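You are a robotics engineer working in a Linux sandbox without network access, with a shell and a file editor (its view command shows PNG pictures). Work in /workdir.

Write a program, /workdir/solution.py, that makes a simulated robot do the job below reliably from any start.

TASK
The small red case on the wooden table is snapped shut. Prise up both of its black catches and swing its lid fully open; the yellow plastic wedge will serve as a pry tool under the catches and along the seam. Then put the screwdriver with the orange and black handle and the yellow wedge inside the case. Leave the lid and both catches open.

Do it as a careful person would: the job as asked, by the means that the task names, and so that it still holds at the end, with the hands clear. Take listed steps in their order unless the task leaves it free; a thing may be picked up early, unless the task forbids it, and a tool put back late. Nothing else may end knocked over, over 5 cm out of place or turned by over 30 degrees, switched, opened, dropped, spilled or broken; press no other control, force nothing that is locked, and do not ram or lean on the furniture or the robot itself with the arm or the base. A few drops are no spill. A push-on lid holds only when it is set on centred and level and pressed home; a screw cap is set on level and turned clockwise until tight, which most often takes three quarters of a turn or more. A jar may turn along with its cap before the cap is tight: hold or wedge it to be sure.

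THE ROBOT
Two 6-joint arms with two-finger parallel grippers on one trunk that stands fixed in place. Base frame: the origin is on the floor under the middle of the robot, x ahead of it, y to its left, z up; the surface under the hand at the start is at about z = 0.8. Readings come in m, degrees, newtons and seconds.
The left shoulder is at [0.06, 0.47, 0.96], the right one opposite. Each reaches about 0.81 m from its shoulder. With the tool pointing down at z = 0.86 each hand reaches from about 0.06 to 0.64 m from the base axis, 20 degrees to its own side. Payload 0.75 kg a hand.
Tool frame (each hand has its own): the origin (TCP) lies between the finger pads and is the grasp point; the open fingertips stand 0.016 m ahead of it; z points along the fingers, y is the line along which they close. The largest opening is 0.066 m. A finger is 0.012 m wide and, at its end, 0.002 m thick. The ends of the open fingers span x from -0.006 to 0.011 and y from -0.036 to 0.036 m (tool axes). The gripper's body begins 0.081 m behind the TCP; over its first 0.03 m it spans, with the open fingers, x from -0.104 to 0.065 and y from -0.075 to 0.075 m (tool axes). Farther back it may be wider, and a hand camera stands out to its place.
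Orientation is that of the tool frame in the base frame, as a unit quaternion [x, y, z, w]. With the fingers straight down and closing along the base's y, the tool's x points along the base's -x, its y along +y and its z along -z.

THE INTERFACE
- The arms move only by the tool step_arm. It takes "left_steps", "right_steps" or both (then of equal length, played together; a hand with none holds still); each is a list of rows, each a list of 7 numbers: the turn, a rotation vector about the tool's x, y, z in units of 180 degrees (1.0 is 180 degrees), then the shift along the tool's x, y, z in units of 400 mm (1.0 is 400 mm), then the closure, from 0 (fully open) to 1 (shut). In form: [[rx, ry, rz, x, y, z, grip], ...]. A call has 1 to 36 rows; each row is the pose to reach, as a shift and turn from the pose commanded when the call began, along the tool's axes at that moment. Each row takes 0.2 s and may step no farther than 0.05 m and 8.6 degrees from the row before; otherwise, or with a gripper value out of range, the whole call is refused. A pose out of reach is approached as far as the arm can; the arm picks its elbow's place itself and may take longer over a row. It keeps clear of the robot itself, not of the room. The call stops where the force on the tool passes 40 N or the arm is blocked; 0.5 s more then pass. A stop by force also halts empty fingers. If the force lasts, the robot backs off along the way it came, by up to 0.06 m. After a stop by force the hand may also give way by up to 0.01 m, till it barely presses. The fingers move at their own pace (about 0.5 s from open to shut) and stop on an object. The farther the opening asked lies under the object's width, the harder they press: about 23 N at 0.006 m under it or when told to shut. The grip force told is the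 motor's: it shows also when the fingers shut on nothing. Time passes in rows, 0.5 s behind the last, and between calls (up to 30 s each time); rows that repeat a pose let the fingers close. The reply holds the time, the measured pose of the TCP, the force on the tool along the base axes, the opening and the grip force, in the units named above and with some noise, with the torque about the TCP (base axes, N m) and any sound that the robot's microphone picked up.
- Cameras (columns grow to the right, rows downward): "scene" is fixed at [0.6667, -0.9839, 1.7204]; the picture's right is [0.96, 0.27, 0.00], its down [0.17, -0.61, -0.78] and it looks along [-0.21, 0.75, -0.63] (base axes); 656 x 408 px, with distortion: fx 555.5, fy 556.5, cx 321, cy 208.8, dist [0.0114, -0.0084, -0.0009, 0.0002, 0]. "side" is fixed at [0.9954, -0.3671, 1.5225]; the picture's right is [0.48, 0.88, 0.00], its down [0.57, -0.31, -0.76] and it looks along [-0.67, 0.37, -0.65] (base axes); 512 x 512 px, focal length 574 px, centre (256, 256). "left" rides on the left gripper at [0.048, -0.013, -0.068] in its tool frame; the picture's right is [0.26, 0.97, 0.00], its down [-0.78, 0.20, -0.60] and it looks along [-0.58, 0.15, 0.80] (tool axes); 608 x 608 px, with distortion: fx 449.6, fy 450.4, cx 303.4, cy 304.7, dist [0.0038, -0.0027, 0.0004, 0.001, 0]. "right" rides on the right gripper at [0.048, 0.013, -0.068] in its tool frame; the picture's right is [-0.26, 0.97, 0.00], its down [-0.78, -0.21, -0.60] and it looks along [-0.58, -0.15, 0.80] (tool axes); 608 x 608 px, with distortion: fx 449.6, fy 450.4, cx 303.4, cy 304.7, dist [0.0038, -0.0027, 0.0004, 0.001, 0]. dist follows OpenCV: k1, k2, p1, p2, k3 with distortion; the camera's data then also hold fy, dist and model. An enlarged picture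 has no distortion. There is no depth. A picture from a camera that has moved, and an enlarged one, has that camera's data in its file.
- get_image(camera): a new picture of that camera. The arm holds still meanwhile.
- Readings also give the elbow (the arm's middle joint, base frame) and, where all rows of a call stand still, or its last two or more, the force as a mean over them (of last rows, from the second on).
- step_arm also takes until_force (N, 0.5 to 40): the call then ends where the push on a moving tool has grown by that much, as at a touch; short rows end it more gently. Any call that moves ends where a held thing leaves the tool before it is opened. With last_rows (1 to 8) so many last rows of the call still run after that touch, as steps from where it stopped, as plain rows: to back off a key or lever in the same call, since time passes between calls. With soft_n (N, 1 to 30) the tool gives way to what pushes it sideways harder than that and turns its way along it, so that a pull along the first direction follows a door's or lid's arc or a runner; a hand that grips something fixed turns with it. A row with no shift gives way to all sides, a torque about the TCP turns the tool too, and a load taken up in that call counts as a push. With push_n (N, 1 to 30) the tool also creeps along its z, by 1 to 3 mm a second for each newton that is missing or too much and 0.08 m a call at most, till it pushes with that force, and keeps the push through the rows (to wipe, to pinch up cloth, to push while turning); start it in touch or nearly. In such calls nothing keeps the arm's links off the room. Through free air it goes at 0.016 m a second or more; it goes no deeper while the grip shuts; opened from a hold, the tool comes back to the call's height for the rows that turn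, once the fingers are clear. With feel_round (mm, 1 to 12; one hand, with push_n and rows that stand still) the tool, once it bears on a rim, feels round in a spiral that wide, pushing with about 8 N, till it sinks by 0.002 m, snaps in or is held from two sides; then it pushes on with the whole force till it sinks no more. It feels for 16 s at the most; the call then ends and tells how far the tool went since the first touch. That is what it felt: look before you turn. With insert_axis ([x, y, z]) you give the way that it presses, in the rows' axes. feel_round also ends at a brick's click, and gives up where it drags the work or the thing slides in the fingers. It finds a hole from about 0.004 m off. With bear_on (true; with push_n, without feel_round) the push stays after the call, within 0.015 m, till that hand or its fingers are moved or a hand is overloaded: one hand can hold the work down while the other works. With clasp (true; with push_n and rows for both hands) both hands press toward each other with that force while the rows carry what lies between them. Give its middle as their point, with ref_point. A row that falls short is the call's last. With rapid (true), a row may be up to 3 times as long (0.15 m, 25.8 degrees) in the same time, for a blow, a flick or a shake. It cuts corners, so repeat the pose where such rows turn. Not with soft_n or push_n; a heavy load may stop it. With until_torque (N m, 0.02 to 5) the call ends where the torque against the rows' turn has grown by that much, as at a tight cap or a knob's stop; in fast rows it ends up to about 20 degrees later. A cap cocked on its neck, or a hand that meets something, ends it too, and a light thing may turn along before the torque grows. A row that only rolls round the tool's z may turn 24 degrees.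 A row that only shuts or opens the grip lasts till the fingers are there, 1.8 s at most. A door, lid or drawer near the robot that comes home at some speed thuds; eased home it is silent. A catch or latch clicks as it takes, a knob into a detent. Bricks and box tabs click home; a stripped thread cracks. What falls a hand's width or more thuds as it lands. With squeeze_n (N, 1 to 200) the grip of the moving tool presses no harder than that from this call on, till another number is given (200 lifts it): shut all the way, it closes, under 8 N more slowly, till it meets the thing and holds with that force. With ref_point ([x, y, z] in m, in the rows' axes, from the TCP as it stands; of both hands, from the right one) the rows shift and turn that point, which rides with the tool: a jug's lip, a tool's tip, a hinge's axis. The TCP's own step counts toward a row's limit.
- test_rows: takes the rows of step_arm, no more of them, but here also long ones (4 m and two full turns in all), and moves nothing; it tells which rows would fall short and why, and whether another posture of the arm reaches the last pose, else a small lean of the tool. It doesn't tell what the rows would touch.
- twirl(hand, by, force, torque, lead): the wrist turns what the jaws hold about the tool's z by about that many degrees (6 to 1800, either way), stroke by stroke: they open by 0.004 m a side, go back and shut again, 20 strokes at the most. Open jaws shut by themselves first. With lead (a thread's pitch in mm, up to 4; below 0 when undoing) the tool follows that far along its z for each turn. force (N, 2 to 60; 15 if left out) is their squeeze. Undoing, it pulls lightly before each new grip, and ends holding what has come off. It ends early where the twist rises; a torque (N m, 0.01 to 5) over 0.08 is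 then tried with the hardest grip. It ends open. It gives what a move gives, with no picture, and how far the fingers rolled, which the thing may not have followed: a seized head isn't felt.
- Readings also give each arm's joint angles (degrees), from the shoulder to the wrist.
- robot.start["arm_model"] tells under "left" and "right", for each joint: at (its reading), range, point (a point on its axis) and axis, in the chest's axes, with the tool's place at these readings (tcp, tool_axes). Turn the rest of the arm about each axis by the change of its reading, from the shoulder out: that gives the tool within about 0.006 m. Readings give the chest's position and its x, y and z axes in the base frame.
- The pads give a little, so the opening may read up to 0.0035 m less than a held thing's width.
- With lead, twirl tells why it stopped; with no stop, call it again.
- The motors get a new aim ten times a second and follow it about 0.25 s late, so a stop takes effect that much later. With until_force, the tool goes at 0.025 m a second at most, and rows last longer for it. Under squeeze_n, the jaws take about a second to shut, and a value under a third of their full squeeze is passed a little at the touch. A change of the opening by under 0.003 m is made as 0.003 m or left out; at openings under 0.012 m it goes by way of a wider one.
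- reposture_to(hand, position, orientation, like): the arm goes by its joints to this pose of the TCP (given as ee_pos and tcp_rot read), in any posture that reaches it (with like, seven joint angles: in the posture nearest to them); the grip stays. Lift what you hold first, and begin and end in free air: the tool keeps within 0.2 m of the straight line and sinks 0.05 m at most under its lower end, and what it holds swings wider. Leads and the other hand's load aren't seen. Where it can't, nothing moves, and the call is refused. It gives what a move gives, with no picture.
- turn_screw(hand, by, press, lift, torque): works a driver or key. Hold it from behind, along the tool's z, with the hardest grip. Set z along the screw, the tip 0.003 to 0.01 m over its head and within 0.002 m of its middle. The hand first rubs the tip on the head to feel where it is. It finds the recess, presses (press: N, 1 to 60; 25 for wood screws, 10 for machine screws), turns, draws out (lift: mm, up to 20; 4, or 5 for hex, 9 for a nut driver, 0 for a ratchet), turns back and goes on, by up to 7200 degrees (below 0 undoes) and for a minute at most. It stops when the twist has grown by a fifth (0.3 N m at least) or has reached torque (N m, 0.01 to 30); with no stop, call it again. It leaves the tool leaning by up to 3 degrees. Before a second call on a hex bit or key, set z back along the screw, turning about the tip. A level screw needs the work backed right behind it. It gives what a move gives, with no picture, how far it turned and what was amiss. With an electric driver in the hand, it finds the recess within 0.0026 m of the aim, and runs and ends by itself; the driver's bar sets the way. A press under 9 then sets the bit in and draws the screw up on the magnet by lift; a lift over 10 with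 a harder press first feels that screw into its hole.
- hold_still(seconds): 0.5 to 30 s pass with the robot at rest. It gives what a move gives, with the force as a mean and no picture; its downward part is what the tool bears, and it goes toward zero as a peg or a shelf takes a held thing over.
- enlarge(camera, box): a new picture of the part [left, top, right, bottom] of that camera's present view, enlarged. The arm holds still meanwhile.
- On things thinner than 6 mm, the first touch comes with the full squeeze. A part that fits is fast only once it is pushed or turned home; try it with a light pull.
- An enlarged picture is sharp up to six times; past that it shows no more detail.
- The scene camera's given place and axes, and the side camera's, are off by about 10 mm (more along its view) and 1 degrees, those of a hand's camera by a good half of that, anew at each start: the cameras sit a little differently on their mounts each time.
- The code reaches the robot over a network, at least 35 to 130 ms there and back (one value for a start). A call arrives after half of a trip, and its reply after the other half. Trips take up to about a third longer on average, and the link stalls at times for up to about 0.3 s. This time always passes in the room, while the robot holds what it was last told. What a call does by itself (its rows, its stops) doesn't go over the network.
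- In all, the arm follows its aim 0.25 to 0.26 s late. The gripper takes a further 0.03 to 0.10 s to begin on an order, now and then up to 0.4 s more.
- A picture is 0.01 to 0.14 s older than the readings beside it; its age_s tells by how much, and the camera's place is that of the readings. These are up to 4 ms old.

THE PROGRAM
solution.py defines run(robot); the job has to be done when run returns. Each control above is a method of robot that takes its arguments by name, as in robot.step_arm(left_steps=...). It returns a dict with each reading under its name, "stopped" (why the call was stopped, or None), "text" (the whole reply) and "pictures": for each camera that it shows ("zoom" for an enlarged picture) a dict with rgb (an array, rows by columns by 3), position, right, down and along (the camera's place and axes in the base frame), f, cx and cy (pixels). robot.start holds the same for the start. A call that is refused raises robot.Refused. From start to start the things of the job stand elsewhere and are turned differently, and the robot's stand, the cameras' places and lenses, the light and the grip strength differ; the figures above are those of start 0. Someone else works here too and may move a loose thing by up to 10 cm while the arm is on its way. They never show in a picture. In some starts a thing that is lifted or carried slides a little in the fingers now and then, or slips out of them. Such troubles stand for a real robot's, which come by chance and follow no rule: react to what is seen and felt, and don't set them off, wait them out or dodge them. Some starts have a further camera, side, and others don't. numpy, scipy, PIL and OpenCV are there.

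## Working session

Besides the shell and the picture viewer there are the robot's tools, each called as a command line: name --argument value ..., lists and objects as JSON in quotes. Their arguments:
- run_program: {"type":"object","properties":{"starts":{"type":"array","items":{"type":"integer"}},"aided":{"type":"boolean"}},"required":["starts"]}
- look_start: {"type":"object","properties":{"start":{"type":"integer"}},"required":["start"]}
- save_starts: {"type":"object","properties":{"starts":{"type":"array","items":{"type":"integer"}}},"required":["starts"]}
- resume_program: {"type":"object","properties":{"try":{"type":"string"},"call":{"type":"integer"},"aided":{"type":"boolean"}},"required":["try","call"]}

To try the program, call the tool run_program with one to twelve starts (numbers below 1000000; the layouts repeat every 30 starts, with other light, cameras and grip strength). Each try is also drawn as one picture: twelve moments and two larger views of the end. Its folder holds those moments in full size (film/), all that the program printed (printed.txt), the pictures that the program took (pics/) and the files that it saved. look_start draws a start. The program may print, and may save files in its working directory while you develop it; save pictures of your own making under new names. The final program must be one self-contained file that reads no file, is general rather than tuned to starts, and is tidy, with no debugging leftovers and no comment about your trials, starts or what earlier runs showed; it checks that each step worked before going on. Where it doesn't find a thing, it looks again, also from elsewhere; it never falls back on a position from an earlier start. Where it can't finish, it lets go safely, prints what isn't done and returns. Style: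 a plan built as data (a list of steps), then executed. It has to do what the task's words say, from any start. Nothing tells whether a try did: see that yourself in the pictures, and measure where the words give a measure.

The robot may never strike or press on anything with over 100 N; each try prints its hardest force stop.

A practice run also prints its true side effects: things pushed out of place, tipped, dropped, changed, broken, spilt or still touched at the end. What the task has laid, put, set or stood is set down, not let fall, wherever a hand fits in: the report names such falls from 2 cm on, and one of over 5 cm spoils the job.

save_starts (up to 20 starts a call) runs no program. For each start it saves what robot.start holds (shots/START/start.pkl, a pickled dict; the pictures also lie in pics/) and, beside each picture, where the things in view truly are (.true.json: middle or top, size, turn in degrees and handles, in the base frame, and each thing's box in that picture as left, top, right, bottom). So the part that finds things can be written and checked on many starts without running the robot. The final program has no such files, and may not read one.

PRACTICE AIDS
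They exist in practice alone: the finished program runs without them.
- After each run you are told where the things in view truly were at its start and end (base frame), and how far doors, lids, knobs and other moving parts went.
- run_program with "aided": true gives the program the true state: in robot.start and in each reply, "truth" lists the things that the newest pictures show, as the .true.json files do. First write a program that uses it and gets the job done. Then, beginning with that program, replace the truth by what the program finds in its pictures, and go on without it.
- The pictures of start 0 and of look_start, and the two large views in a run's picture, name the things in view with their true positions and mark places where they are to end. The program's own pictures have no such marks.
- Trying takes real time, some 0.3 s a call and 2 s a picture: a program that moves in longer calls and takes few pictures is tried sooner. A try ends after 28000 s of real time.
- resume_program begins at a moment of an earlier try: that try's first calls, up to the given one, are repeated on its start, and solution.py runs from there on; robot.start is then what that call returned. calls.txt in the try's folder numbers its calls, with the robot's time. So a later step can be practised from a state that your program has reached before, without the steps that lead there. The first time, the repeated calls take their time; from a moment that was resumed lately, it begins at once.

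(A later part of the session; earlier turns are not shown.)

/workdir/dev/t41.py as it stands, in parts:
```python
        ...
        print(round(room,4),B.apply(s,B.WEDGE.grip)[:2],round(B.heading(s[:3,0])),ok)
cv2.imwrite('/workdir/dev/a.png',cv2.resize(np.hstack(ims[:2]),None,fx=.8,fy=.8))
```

run_program --starts '[20,21,22,23,24,25,26,27,28,29]'

```text
start 20: the program ran to its end; ended at 448 s after 213 calls; force stops 0; side effects: none; picture: runs/033_start20/film.png
truly, at the start (base frame, m): bit case left catch middle [0.317, 0.008, 0.852], turned to -0.0 degrees (shut 0.0, open 80.0); bit case right catch middle [0.317, -0.147, 0.852], turned to -0.0 degrees (shut 0.0, open 80.0); bit case lid middle [0.417, -0.07, 0.856], turned to -0.0 degrees (shut 0.0, open 105.0); cross screwdriver middle [0.437, 0.148, 0.815], turned 27.0 degrees; tile wedge middle [0.333, -0.295, 0.807], turned -145.0 degrees; bit case middle [0.417, -0.07, 0.821], turned -90.0 degrees
truly, at the end (base frame, m): bit case left catch middle [0.288, 0.006, 0.828], turned to 80.0 degrees (shut 0.0, open 80.0); bit case right catch middle [0.29, -0.149, 0.828], turned to 80.0 degrees (shut 0.0, open 80.0); bit case lid middle [0.555, -0.068, 0.935], turned to 105.0 degrees (shut 0.0, open 105.0); cross screwdriver middle [0.487, -0.061, 0.82], turned -84.0 degrees; bit case inside top [0.419, -0.07, 0.805], turned -89.0 degrees; tile wedge middle [0.439, -0.14, 0.812], turned 50.0 degrees; hammer middle [0.277, -0.52, 0.816], turned -90.0 degrees; cotton rag middle [0.59, -0.499, 0.801], its own corners [[0.473, -0.384, 0.801], [0.471, -0.617, 0.801], [0.709, -0.615, 0.801], [0.707, -0.381, 0.801]], 99% lying open; driver bit middle [0.377, -0.122, 0.808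], turned 164.0 degrees
truly, parts that move: bit case left catch turns from 0 (shut) to 80 (open) degrees: -0 at the start, -0 to 80 on the way, 80 at the end; bit case right catch turns from 0 (shut) to 80 (open) degrees: -0 at the start, -0 to 80 on the way, 80 at the end; bit case lid turns from 0 (shut) to 105 (open) degrees: -0 at the start, -0 to 105 on the way, 105 at the end
The case is open, with the screwdriver and the wedge inside.

start 21: the program ran to its end; ended at 494 s after 229 calls; force stops 0; side effects: none; picture: runs/033_start21/film.png
truly, at the start (base frame, m): bit case left catch middle [0.375, 0.058, 0.852], turned to -0.0 degrees (shut 0.0, open 80.0); bit case right catch middle [0.375, -0.097, 0.852], turned to -0.0 degrees (shut 0.0, open 80.0); bit case lid middle [0.475, -0.02, 0.856], turned to -0.0 degrees (shut 0.0, open 105.0); cross screwdriver middle [0.417, 0.258, 0.815], turned -16.0 degrees; tile wedge middle [0.468, -0.276, 0.807], turned -89.0 degrees; bit case middle [0.475, -0.02, 0.821], turned -90.0 degrees
truly, at the end (base frame, m): bit case left catch middle [0.345, 0.058, 0.828], turned to 80.0 degrees (shut 0.0, open 80.0); bit case right catch middle [0.345, -0.097, 0.828], turned to 80.0 degrees (shut 0.0, open 80.0); bit case lid middle [0.61, -0.019, 0.935], turned to 105.0 degrees (shut 0.0, open 105.0); cross screwdriver middle [0.54, -0.012, 0.82], turned -83.0 degrees; bit case inside top [0.475, -0.019, 0.805], turned -90.0 degrees; tile wedge middle [0.471, -0.1, 0.812], turned 30.0 degrees; hammer middle [0.335, -0.47, 0.816], turned -90.0 degrees; cotton rag middle [0.64, -0.449, 0.801], its own corners [[0.523, -0.334, 0.801], [0.521, -0.567, 0.801], [0.759, -0.565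, 0.801], [0.757, -0.331, 0.801]], 99% lying open
truly, parts that move: bit case left catch turns from 0 (shut) to 80 (open) degrees: -0 at the start, -0 to 80 on the way, 80 at the end; bit case right catch turns from 0 (shut) to 80 (open) degrees: -0 at the start, -0 to 80 on the way, 80 at the end; bit case lid turns from 0 (shut) to 105 (open) degrees: -0 at the start, -0 to 105 on the way, 105 at the end
The case is open, with the screwdriver and the wedge inside.

start 22: the program ran to its end; ended at 435 s after 213 calls; force stops 0; side effects: none; picture: runs/033_start22/film.png
truly, at the start (base frame, m): bit case left catch middle [0.36, 0.058, 0.852], turned to -0.0 degrees (shut 0.0, open 80.0); bit case right catch middle [0.36, -0.097, 0.852], turned to -0.0 degrees (shut 0.0, open 80.0); bit case lid middle [0.46, -0.02, 0.856], turned to -0.0 degrees (shut 0.0, open 105.0); cross screwdriver middle [0.497, 0.271, 0.815], turned -176.0 degrees; tile wedge middle [0.457, -0.321, 0.807], turned 42.0 degrees; bit case middle [0.46, -0.02, 0.821], turned -90.0 degrees
truly, at the end (base frame, m): bit case left catch middle [0.329, 0.057, 0.828], turned to 80.0 degrees (shut 0.0, open 80.0); bit case right catch middle [0.33, -0.098, 0.828], turned to 80.0 degrees (shut 0.0, open 80.0); bit case lid middle [0.595, -0.019, 0.935], turned to 105.0 degrees (shut 0.0, open 105.0); cross screwdriver middle [0.521, -0.015, 0.82], turned -83.0 degrees; bit case inside top [0.46, -0.02, 0.805], turned -90.0 degrees; tile wedge middle [0.478, -0.094, 0.812], turned -140.0 degrees; hammer middle [0.32, -0.47, 0.816], turned -90.0 degrees; cotton rag middle [0.64, -0.449, 0.801], its own corners [[0.523, -0.334, 0.801], [0.521, -0.567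, 0.801], [0.759, -0.565, 0.801], [0.757, -0.331, 0.801]], 99% lying open
truly, parts that move: bit case left catch turns from 0 (shut) to 80 (open) degrees: -0 at the start, -0 to 80 on the way, 80 at the end; bit case right catch turns from 0 (shut) to 80 (open) degrees: -0 at the start, -0 to 80 on the way, 80 at the end; bit case lid turns from 0 (shut) to 105 (open) degrees: -0 at the start, -0 to 105 on the way, 105 at the end
The case is open, with the screwdriver and the wedge inside.

start 23: the program ran to its end; ended at 519 s after 250 calls; force stops 0; side effects: none; picture: runs/033_start23/film.png
truly, at the start (base frame, m): bit case left catch middle [0.37, 0.013, 0.852], turned to -0.0 degrees (shut 0.0, open 80.0); bit case right catch middle [0.37, -0.142, 0.852], turned to -0.0 degrees (shut 0.0, open 80.0); bit case lid middle [0.47, -0.065, 0.856], turned to -0.0 degrees (shut 0.0, open 105.0); cross screwdriver middle [0.321, 0.196, 0.815], turned -168.0 degrees; tile wedge middle [0.349, -0.256, 0.807], turned 159.0 degrees; bit case middle [0.47, -0.065, 0.821], turned -90.0 degrees
truly, at the end (base frame, m): bit case left catch middle [0.344, 0.014, 0.828], turned to 80.0 degrees (shut 0.0, open 80.0); bit case right catch middle [0.344, -0.141, 0.828], turned to 80.0 degrees (shut 0.0, open 80.0); bit case lid middle [0.61, -0.064, 0.935], turned to 105.0 degrees (shut 0.0, open 105.0); cross screwdriver middle [0.532, -0.056, 0.82], turned -84.0 degrees; bit case inside top [0.474, -0.063, 0.805], turned -90.0 degrees; tile wedge middle [0.492, -0.137, 0.812], turned -140.0 degrees; hammer middle [0.33, -0.515, 0.816], turned -90.0 degrees; tape measure middle [0.33, -0.73, 0.833], turned -90.0 degrees; cotton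 rag middle [0.59, -0.449, 0.801], its own corners [[0.473, -0.334, 0.801], [0.471, -0.567, 0.801], [0.709, -0.565, 0.801], [0.707, -0.331, 0.801]], 99% lying open
truly, parts that move: bit case left catch turns from 0 (shut) to 80 (open) degrees: -0 at the start, -0 to 80 on the way, 80 at the end; bit case right catch turns from 0 (shut) to 80 (open) degrees: -0 at the start, -0 to 80 on the way, 80 at the end; bit case lid turns from 0 (shut) to 105 (open) degrees: -0 at the start, -0 to 105 on the way, 105 at the end
The case is open, with the screwdriver and the wedge inside.

start 24: the program ran to its end; ended at 476 s after 228 calls; force stops 0; side effects: none; picture: runs/033_start24/film.png
truly, at the start (base frame, m): bit case left catch middle [0.37, 0.058, 0.852], turned to -0.0 degrees (shut 0.0, open 80.0); bit case right catch middle [0.37, -0.097, 0.852], turned to -0.0 degrees (shut 0.0, open 80.0); bit case lid middle [0.47, -0.02, 0.856], turned to -0.0 degrees (shut 0.0, open 105.0); cross screwdriver middle [0.322, 0.213, 0.815], turned -167.0 degrees; tile wedge middle [0.302, -0.207, 0.807], turned 29.0 degrees; bit case middle [0.47, -0.02, 0.821], turned -90.0 degrees
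truly, at the end (base frame, m): bit case left catch middle [0.347, 0.059, 0.828], turned to 80.0 degrees (shut 0.0, open 80.0); bit case right catch middle [0.347, -0.096, 0.828], turned to 80.0 degrees (shut 0.0, open 80.0); bit case lid middle [0.613, -0.018, 0.935], turned to 105.0 degrees (shut 0.0, open 105.0); cross screwdriver middle [0.544, -0.011, 0.82], turned -83.0 degrees; bit case inside top [0.477, -0.018, 0.805], turned -90.0 degrees; tile wedge middle [0.496, -0.099, 0.812], turned 30.0 degrees; hammer middle [0.33, -0.47, 0.816], turned -90.0 degrees; cotton rag middle [0.59, -0.499, 0.801], its own corners [[0.473, -0.384, 0.801], [0.471, -0.617, 0.801], [0.709, -0.615, 0.801], [0.707, -0.381, 0.801]], 99% lying open
truly, parts that move: bit case left catch turns from 0 (shut) to 80 (open) degrees: -0 at the start, -0 to 80 on the way, 80 at the end; bit case right catch turns from 0 (shut) to 80 (open) degrees: -0 at the start, -0 to 80 on the way, 80 at the end; bit case lid turns from 0 (shut) to 105 (open) degrees: -0 at the start, -0 to 105 on the way, 105 at the end
The case is open, with the screwdriver and the wedge inside.

start 25: the program ran to its end; ended at 543 s after 268 calls; force stops 0; side effects: none; picture: runs/033_start25/film.png
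truly, at the start (base frame, m): bit case left catch middle [0.37, 0.006, 0.852], turned to -0.0 degrees (shut 0.0, open 80.0); bit case right catch middle [0.37, -0.149, 0.852], turned to -0.0 degrees (shut 0.0, open 80.0); bit case lid middle [0.47, -0.072, 0.856], turned to -0.0 degrees (shut 0.0, open 105.0); cross screwdriver middle [0.517, 0.21, 0.815], turned 144.0 degrees; tile wedge middle [0.337, -0.281, 0.807], turned -60.0 degrees; bit case middle [0.47, -0.072, 0.821], turned -90.0 degrees
truly, at the end (base frame, m): bit case left catch middle [0.34, 0.007, 0.828], turned to 80.0 degrees (shut 0.0, open 80.0); bit case right catch middle [0.339, -0.148, 0.828], turned to 80.0 degrees (shut 0.0, open 80.0); bit case lid middle [0.605, -0.07, 0.935], turned to 105.0 degrees (shut 0.0, open 105.0); cross screwdriver middle [0.535, -0.078, 0.82], turned -82.0 degrees; bit case inside top [0.47, -0.07, 0.805], turned -90.0 degrees; tile wedge middle [0.484, -0.141, 0.812], turned 50.0 degrees; hammer middle [0.33, -0.522, 0.816], turned -90.0 degrees; tape measure middle [0.33, -0.73, 0.833], turned -90.0 degrees; cotton rag middle [0.59, -0.449, 0.801], its own corners [[0.473, -0.334, 0.801], [0.471, -0.567, 0.801], [0.709, -0.565, 0.801], [0.707, -0.331, 0.801]], 99% lying open
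truly, parts that move: bit case left catch turns from 0 (shut) to 80 (open) degrees: -0 at the start, -0 to 80 on the way, 80 at the end; bit case right catch turns from 0 (shut) to 80 (open) degrees: -0 at the start, -0 to 80 on the way, 80 at the end; bit case lid turns from 0 (shut) to 105 (open) degrees: -0 at the start, -0 to 105 on the way, 105 at the end
The case is open, with the screwdriver and the wedge inside.

start 26: the program ran to its end; ended at 463 s after 215 calls; force stops 0; side effects: none; picture: runs/033_start26/film.png
truly, at the start (base frame, m): bit case left catch middle [0.416, 0.058, 0.852], turned to -0.0 degrees (shut 0.0, open 80.0); bit case right catch middle [0.416, -0.097, 0.852], turned to -0.0 degrees (shut 0.0, open 80.0); bit case lid middle [0.516, -0.02, 0.856], turned to -0.0 degrees (shut 0.0, open 105.0); cross screwdriver middle [0.462, 0.192, 0.815], turned -11.0 degrees; tile wedge middle [0.322, -0.196, 0.807], turned -128.0 degrees; bit case middle [0.516, -0.02, 0.821], turned -90.0 degrees
truly, at the end (base frame, m): bit case left catch middle [0.393, 0.057, 0.828], turned to 80.0 degrees (shut 0.0, open 80.0); bit case right catch middle [0.395, -0.098, 0.828], turned to 80.0 degrees (shut 0.0, open 80.0); bit case lid middle [0.66, -0.016, 0.935], turned to 105.0 degrees (shut 0.0, open 105.0); cross screwdriver middle [0.589, -0.009, 0.82], turned -83.0 degrees; bit case inside top [0.524, -0.018, 0.805], turned -89.0 degrees; tile wedge middle [0.535, -0.1, 0.812], turned -149.0 degrees; hammer middle [0.376, -0.47, 0.816], turned -90.0 degrees; cotton rag middle [0.59, -0.449, 0.801], its own corners [[0.473, -0.334, 0.801], [0.471, -0.567, 0.801], [0.709, -0.565, 0.801], [0.707, -0.331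, 0.801]], 99% lying open; tape measure middle [0.33, -0.73, 0.833], turned -90.0 degrees
truly, parts that move: bit case left catch turns from 0 (shut) to 80 (open) degrees: -0 at the start, -0 to 80 on the way, 80 at the end; bit case right catch turns from 0 (shut) to 80 (open) degrees: -0 at the start, -0 to 80 on the way, 80 at the end; bit case lid turns from 0 (shut) to 105 (open) degrees: -0 at the start, -0 to 105 on the way, 105 at the end
The case is open, with the screwdriver and the wedge inside.

start 27: the program ran to its end; ended at 448 s after 209 calls; force stops 0; side effects: none; picture: runs/033_start27/film.png
truly, at the start (base frame, m): bit case left catch middle [0.418, 0.008, 0.852], turned to -0.0 degrees (shut 0.0, open 80.0); bit case right catch middle [0.418, -0.147, 0.852], turned to -0.0 degrees (shut 0.0, open 80.0); bit case lid middle [0.518, -0.07, 0.856], turned to -0.0 degrees (shut 0.0, open 105.0); cross screwdriver middle [0.568, 0.198, 0.815], turned -20.0 degrees; tile wedge middle [0.533, -0.275, 0.807], turned 107.0 degrees; bit case middle [0.518, -0.07, 0.821], turned -90.0 degrees
truly, at the end (base frame, m): bit case left catch middle [0.39, 0.007, 0.828], turned to 80.0 degrees (shut 0.0, open 80.0); bit case right catch middle [0.391, -0.148, 0.828], turned to 80.0 degrees (shut 0.0, open 80.0); bit case lid middle [0.656, -0.068, 0.935], turned to 105.0 degrees (shut 0.0, open 105.0); cross screwdriver middle [0.585, -0.064, 0.82], turned -87.0 degrees; bit case inside top [0.52, -0.069, 0.805], turned -89.0 degrees; tile wedge middle [0.539, -0.138, 0.812], turned 54.0 degrees; hammer middle [0.378, -0.52, 0.816], turned -90.0 degrees; cotton rag middle [0.59, -0.499, 0.801], its own corners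 [[0.473, -0.384, 0.801], [0.471, -0.617, 0.801], [0.709, -0.615, 0.801], [0.707, -0.381, 0.801]], 99% lying open; tape measure middle [0.33, -0.78, 0.833], turned -90.0 degrees
truly, parts that move: bit case left catch turns from 0 (shut) to 80 (open) degrees: -0 at the start, -0 to 80 on the way, 80 at the end; bit case right catch turns from 0 (shut) to 80 (open) degrees: -0 at the start, -0 to 80 on the way, 80 at the end; bit case lid turns from 0 (shut) to 105 (open) degrees: -0 at the start, -0 to 105 on the way, 105 at the end
The case is open, with the screwdriver and the wedge inside.

start 28: the program ran to its end; ended at 446 s after 212 calls; force stops 0; side effects: none; picture: runs/033_start28/film.png
truly, at the start (base frame, m): bit case left catch middle [0.326, 0.008, 0.852], turned to -0.0 degrees (shut 0.0, open 80.0); bit case right catch middle [0.326, -0.147, 0.852], turned to -0.0 degrees (shut 0.0, open 80.0); bit case lid middle [0.426, -0.07, 0.856], turned to -0.0 degrees (shut 0.0, open 105.0); cross screwdriver middle [0.365, 0.213, 0.815], turned -18.0 degrees; tile wedge middle [0.468, -0.264, 0.807], turned 179.0 degrees; bit case middle [0.426, -0.07, 0.821], turned -90.0 degrees
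truly, at the end (base frame, m): bit case left catch middle [0.298, 0.009, 0.828], turned to 80.0 degrees (shut 0.0, open 80.0); bit case right catch middle [0.299, -0.146, 0.828], turned to 80.0 degrees (shut 0.0, open 80.0); bit case lid middle [0.564, -0.067, 0.935], turned to 105.0 degrees (shut 0.0, open 105.0); cross screwdriver middle [0.496, -0.06, 0.82], turned -81.0 degrees; bit case inside top [0.428, -0.068, 0.805], turned -90.0 degrees; tile wedge middle [0.434, -0.148, 0.812], turned 30.0 degrees; hammer middle [0.286, -0.52, 0.816], turned -90.0 degrees; cotton rag middle [0.59, -0.499, 0.801], its own corners [[0.473, -0.384, 0.801], [0.471, -0.617, 0.801], [0.709, -0.615, 0.801], [0.707, -0.381, 0.801]], 99% lying open; tape measure middle [0.33, -0.78, 0.833], turned -90.0 degrees; driver bit middle [0.385, -0.121, 0.808], turned 164.0 degrees
truly, parts that move: bit case left catch turns from 0 (shut) to 80 (open) degrees: -0 at the start, -0 to 80 on the way, 80 at the end; bit case right catch turns from 0 (shut) to 80 (open) degrees: -0 at the start, -0 to 80 on the way, 80 at the end; bit case lid turns from 0 (shut) to 105 (open) degrees: -0 at the start, -0 to 105 on the way, 105 at the end
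The case is open, with the screwdriver and the wedge inside.

start 29: the program ran to its end; ended at 550 s after 274 calls; force stops 0; side effects: none; picture: runs/033_start29/film.png
truly, at the start (base frame, m): bit case left catch middle [0.42, -0.041, 0.852], turned to -0.0 degrees (shut 0.0, open 80.0); bit case right catch middle [0.42, -0.196, 0.852], turned to -0.0 degrees (shut 0.0, open 80.0); bit case lid middle [0.52, -0.119, 0.856], turned to -0.0 degrees (shut 0.0, open 105.0); cross screwdriver middle [0.399, 0.185, 0.815], turned 10.0 degrees; tile wedge middle [0.444, -0.374, 0.807], turned 178.0 degrees; bit case middle [0.52, -0.119, 0.821], turned -90.0 degrees
truly, at the end (base frame, m): bit case left catch middle [0.4, -0.038, 0.828], turned to 80.0 degrees (shut 0.0, open 80.0); bit case right catch middle [0.399, -0.193, 0.828], turned to 80.0 degrees (shut 0.0, open 80.0); bit case lid middle [0.665, -0.117, 0.935], turned to 105.0 degrees (shut 0.0, open 105.0); cross screwdriver middle [0.52, -0.093, 0.821], turned -52.0 degrees; bit case inside top [0.529, -0.117, 0.805], turned -90.0 degrees; tile wedge middle [0.574, -0.192, 0.812], turned -42.0 degrees; hammer middle [0.38, -0.569, 0.816], turned -90.0 degrees; cotton rag middle [0.64, -0.499, 0.801], its own corners [[0.523, -0.384, 0.801], [0.521, -0.617, 0.801], [0.759, -0.615, 0.801], [0.757, -0.381, 0.801]], 99% lying open; driver bit middle [0.486, -0.169, 0.808], turned 163.0 degrees
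truly, parts that move: bit case left catch turns from 0 (shut) to 80 (open) degrees: -0 at the start, -0 to 80 on the way, 80 at the end; bit case right catch turns from 0 (shut) to 80 (open) degrees: -0 at the start, -0 to 80 on the way, 80 at the end; bit case lid turns from 0 (shut) to 105 (open) degrees: -0 at the start, -0 to 105 on the way, 105 at the end
The case is open, with the screwdriver and the wedge inside.
```

```bash
cd /workdir && cmp solution.py runs/033_start29/solution.py && echo same && cat runs/033_start2*/printed.txt | sort | uniq -c; head -5 runs/033_start25/calls.txt; ls runs/033_start25 | head -20; python - <<'E'
import cv2,numpy as np
ims=[]
for s in range(20,30):
    im=cv2.imread(f'runs/033_start{s}/film.png'); h,w=im.shape[:2]; c=im[h*3//5:,:w//2].copy(); c=cv2.resize(c,(640,400)); cv2.putText(c,str(s),(8,34),0,1.1,(255,255,255),3); ims.append(c)
import glob
raw=[]
for s in range(20,30):
    f=sorted(glob.glob(f'runs/033_start{s}/film/*.png'))[-1]; c=cv2.resize(cv2.imread(f),(600,375),interpolation=cv2.INTER_AREA); cv2.putText(c,str(s),(8,34),0,1.1,(255,255,255),3); raw.append(c)
raw+=[raw[0]*0]*2
cv2.imwrite('dev/a.png',np.vstack([np.hstack(raw[i:i+3]) for i in range(0,12,3)]))
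E
```

```text
same
     10 The case is open, with the screwdriver and the wedge inside.
1 0.1 s get_image
2 0.2 s get_image
3 0.3 s get_image
4 0.4 s get_image
5 4.7 s step_arm
calls.txt
film
film.png
pics
printed.txt
solution.py
```

View /workdir/dev/a.png

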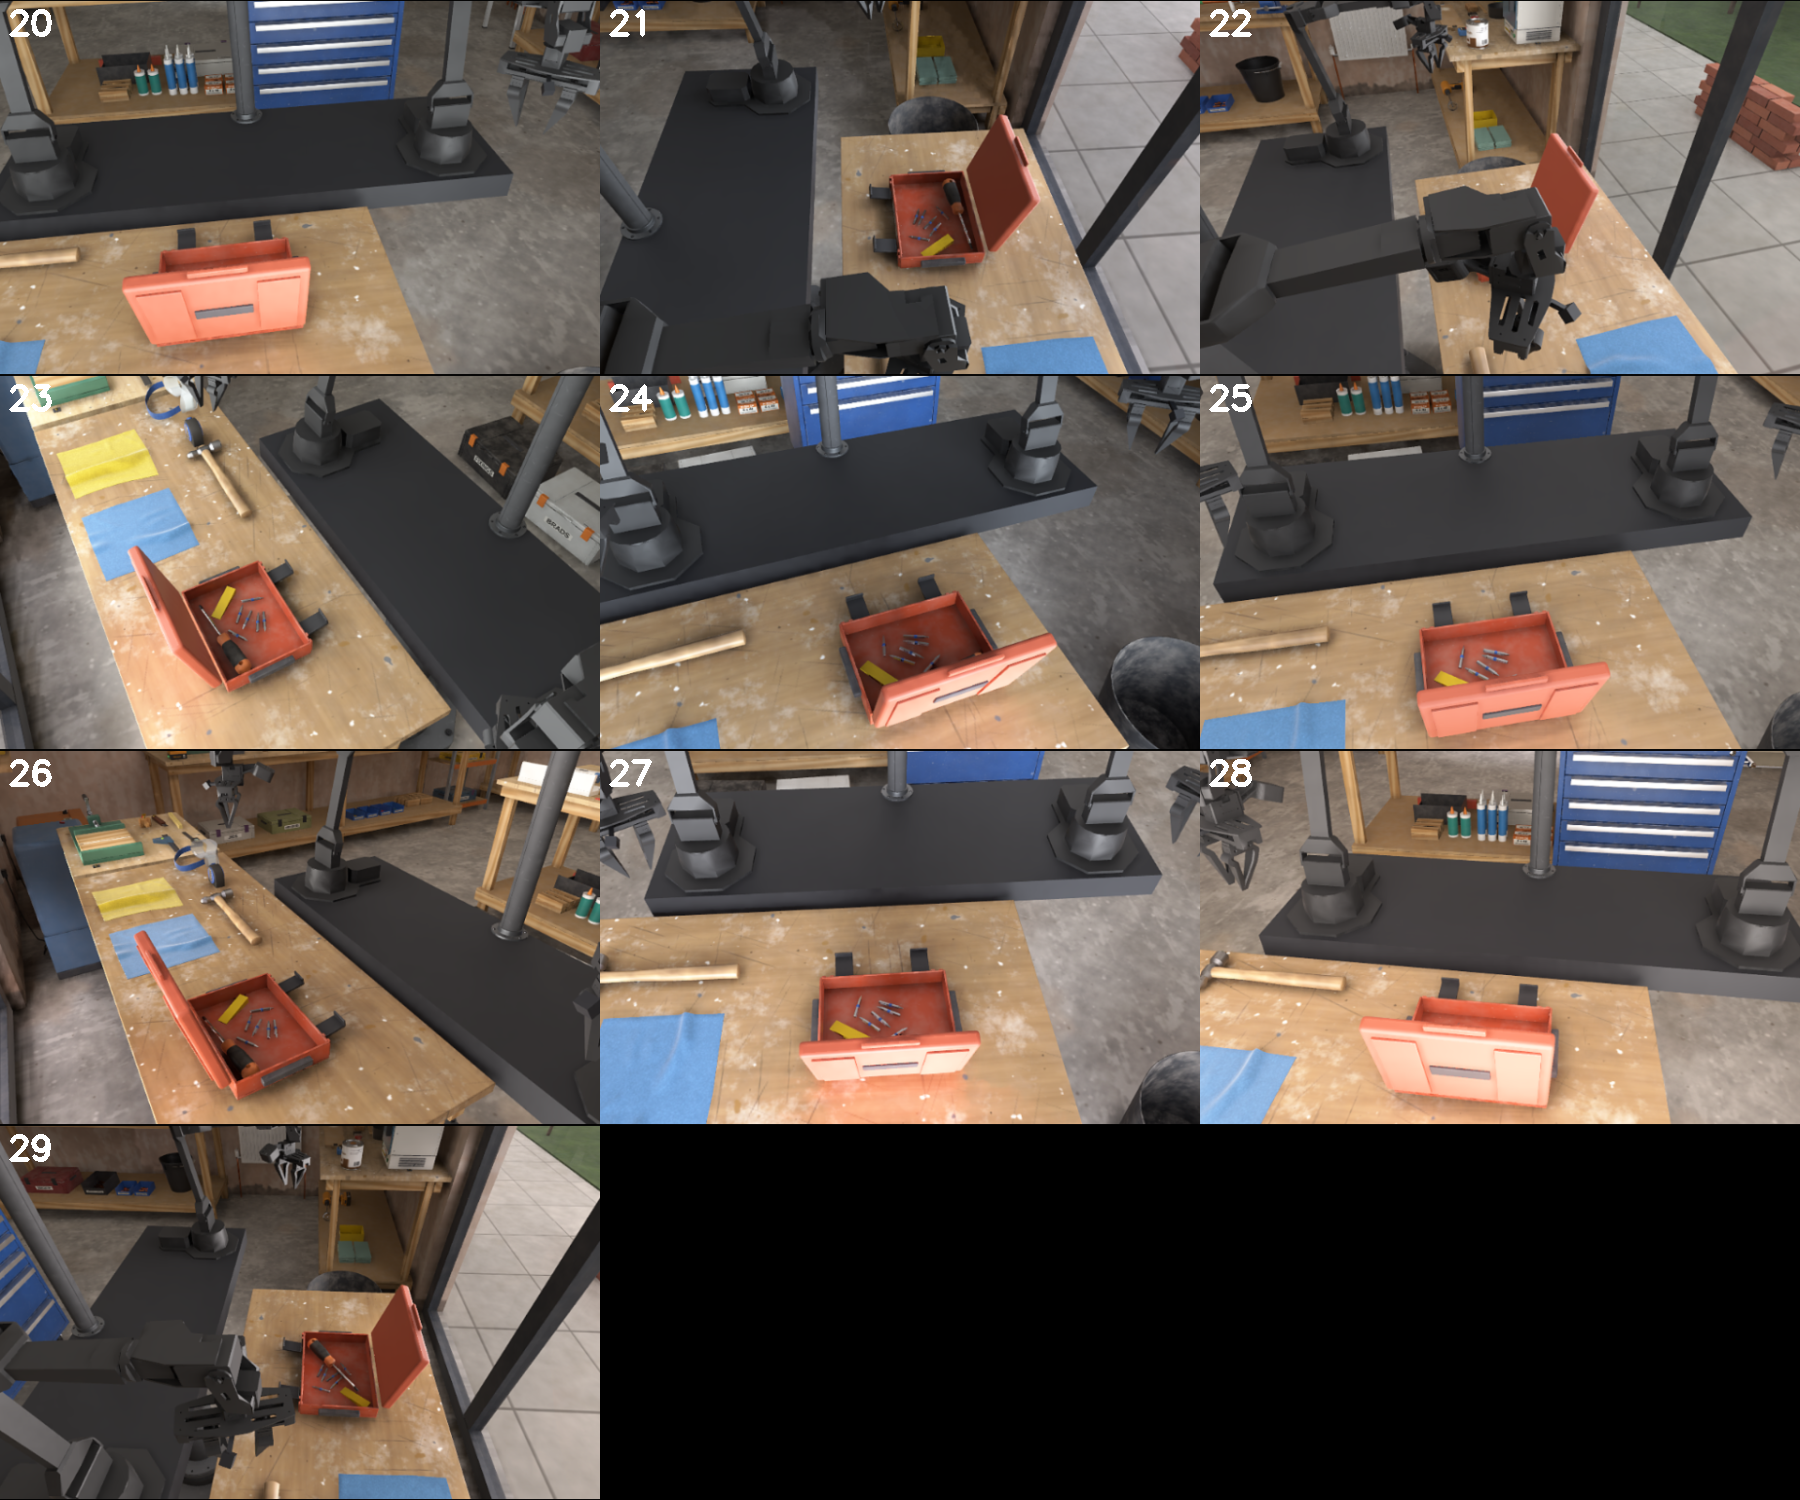

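```bash
cd /workdir && cmp solution.py dev/final_033.py && echo same && python3 -m py_compile solution.py && wc -l solution.py && grep -nE "open\(|pickle|truth|imwrite|\.save\(" solution.py | head
```

```text
same
1594 solution.py
```

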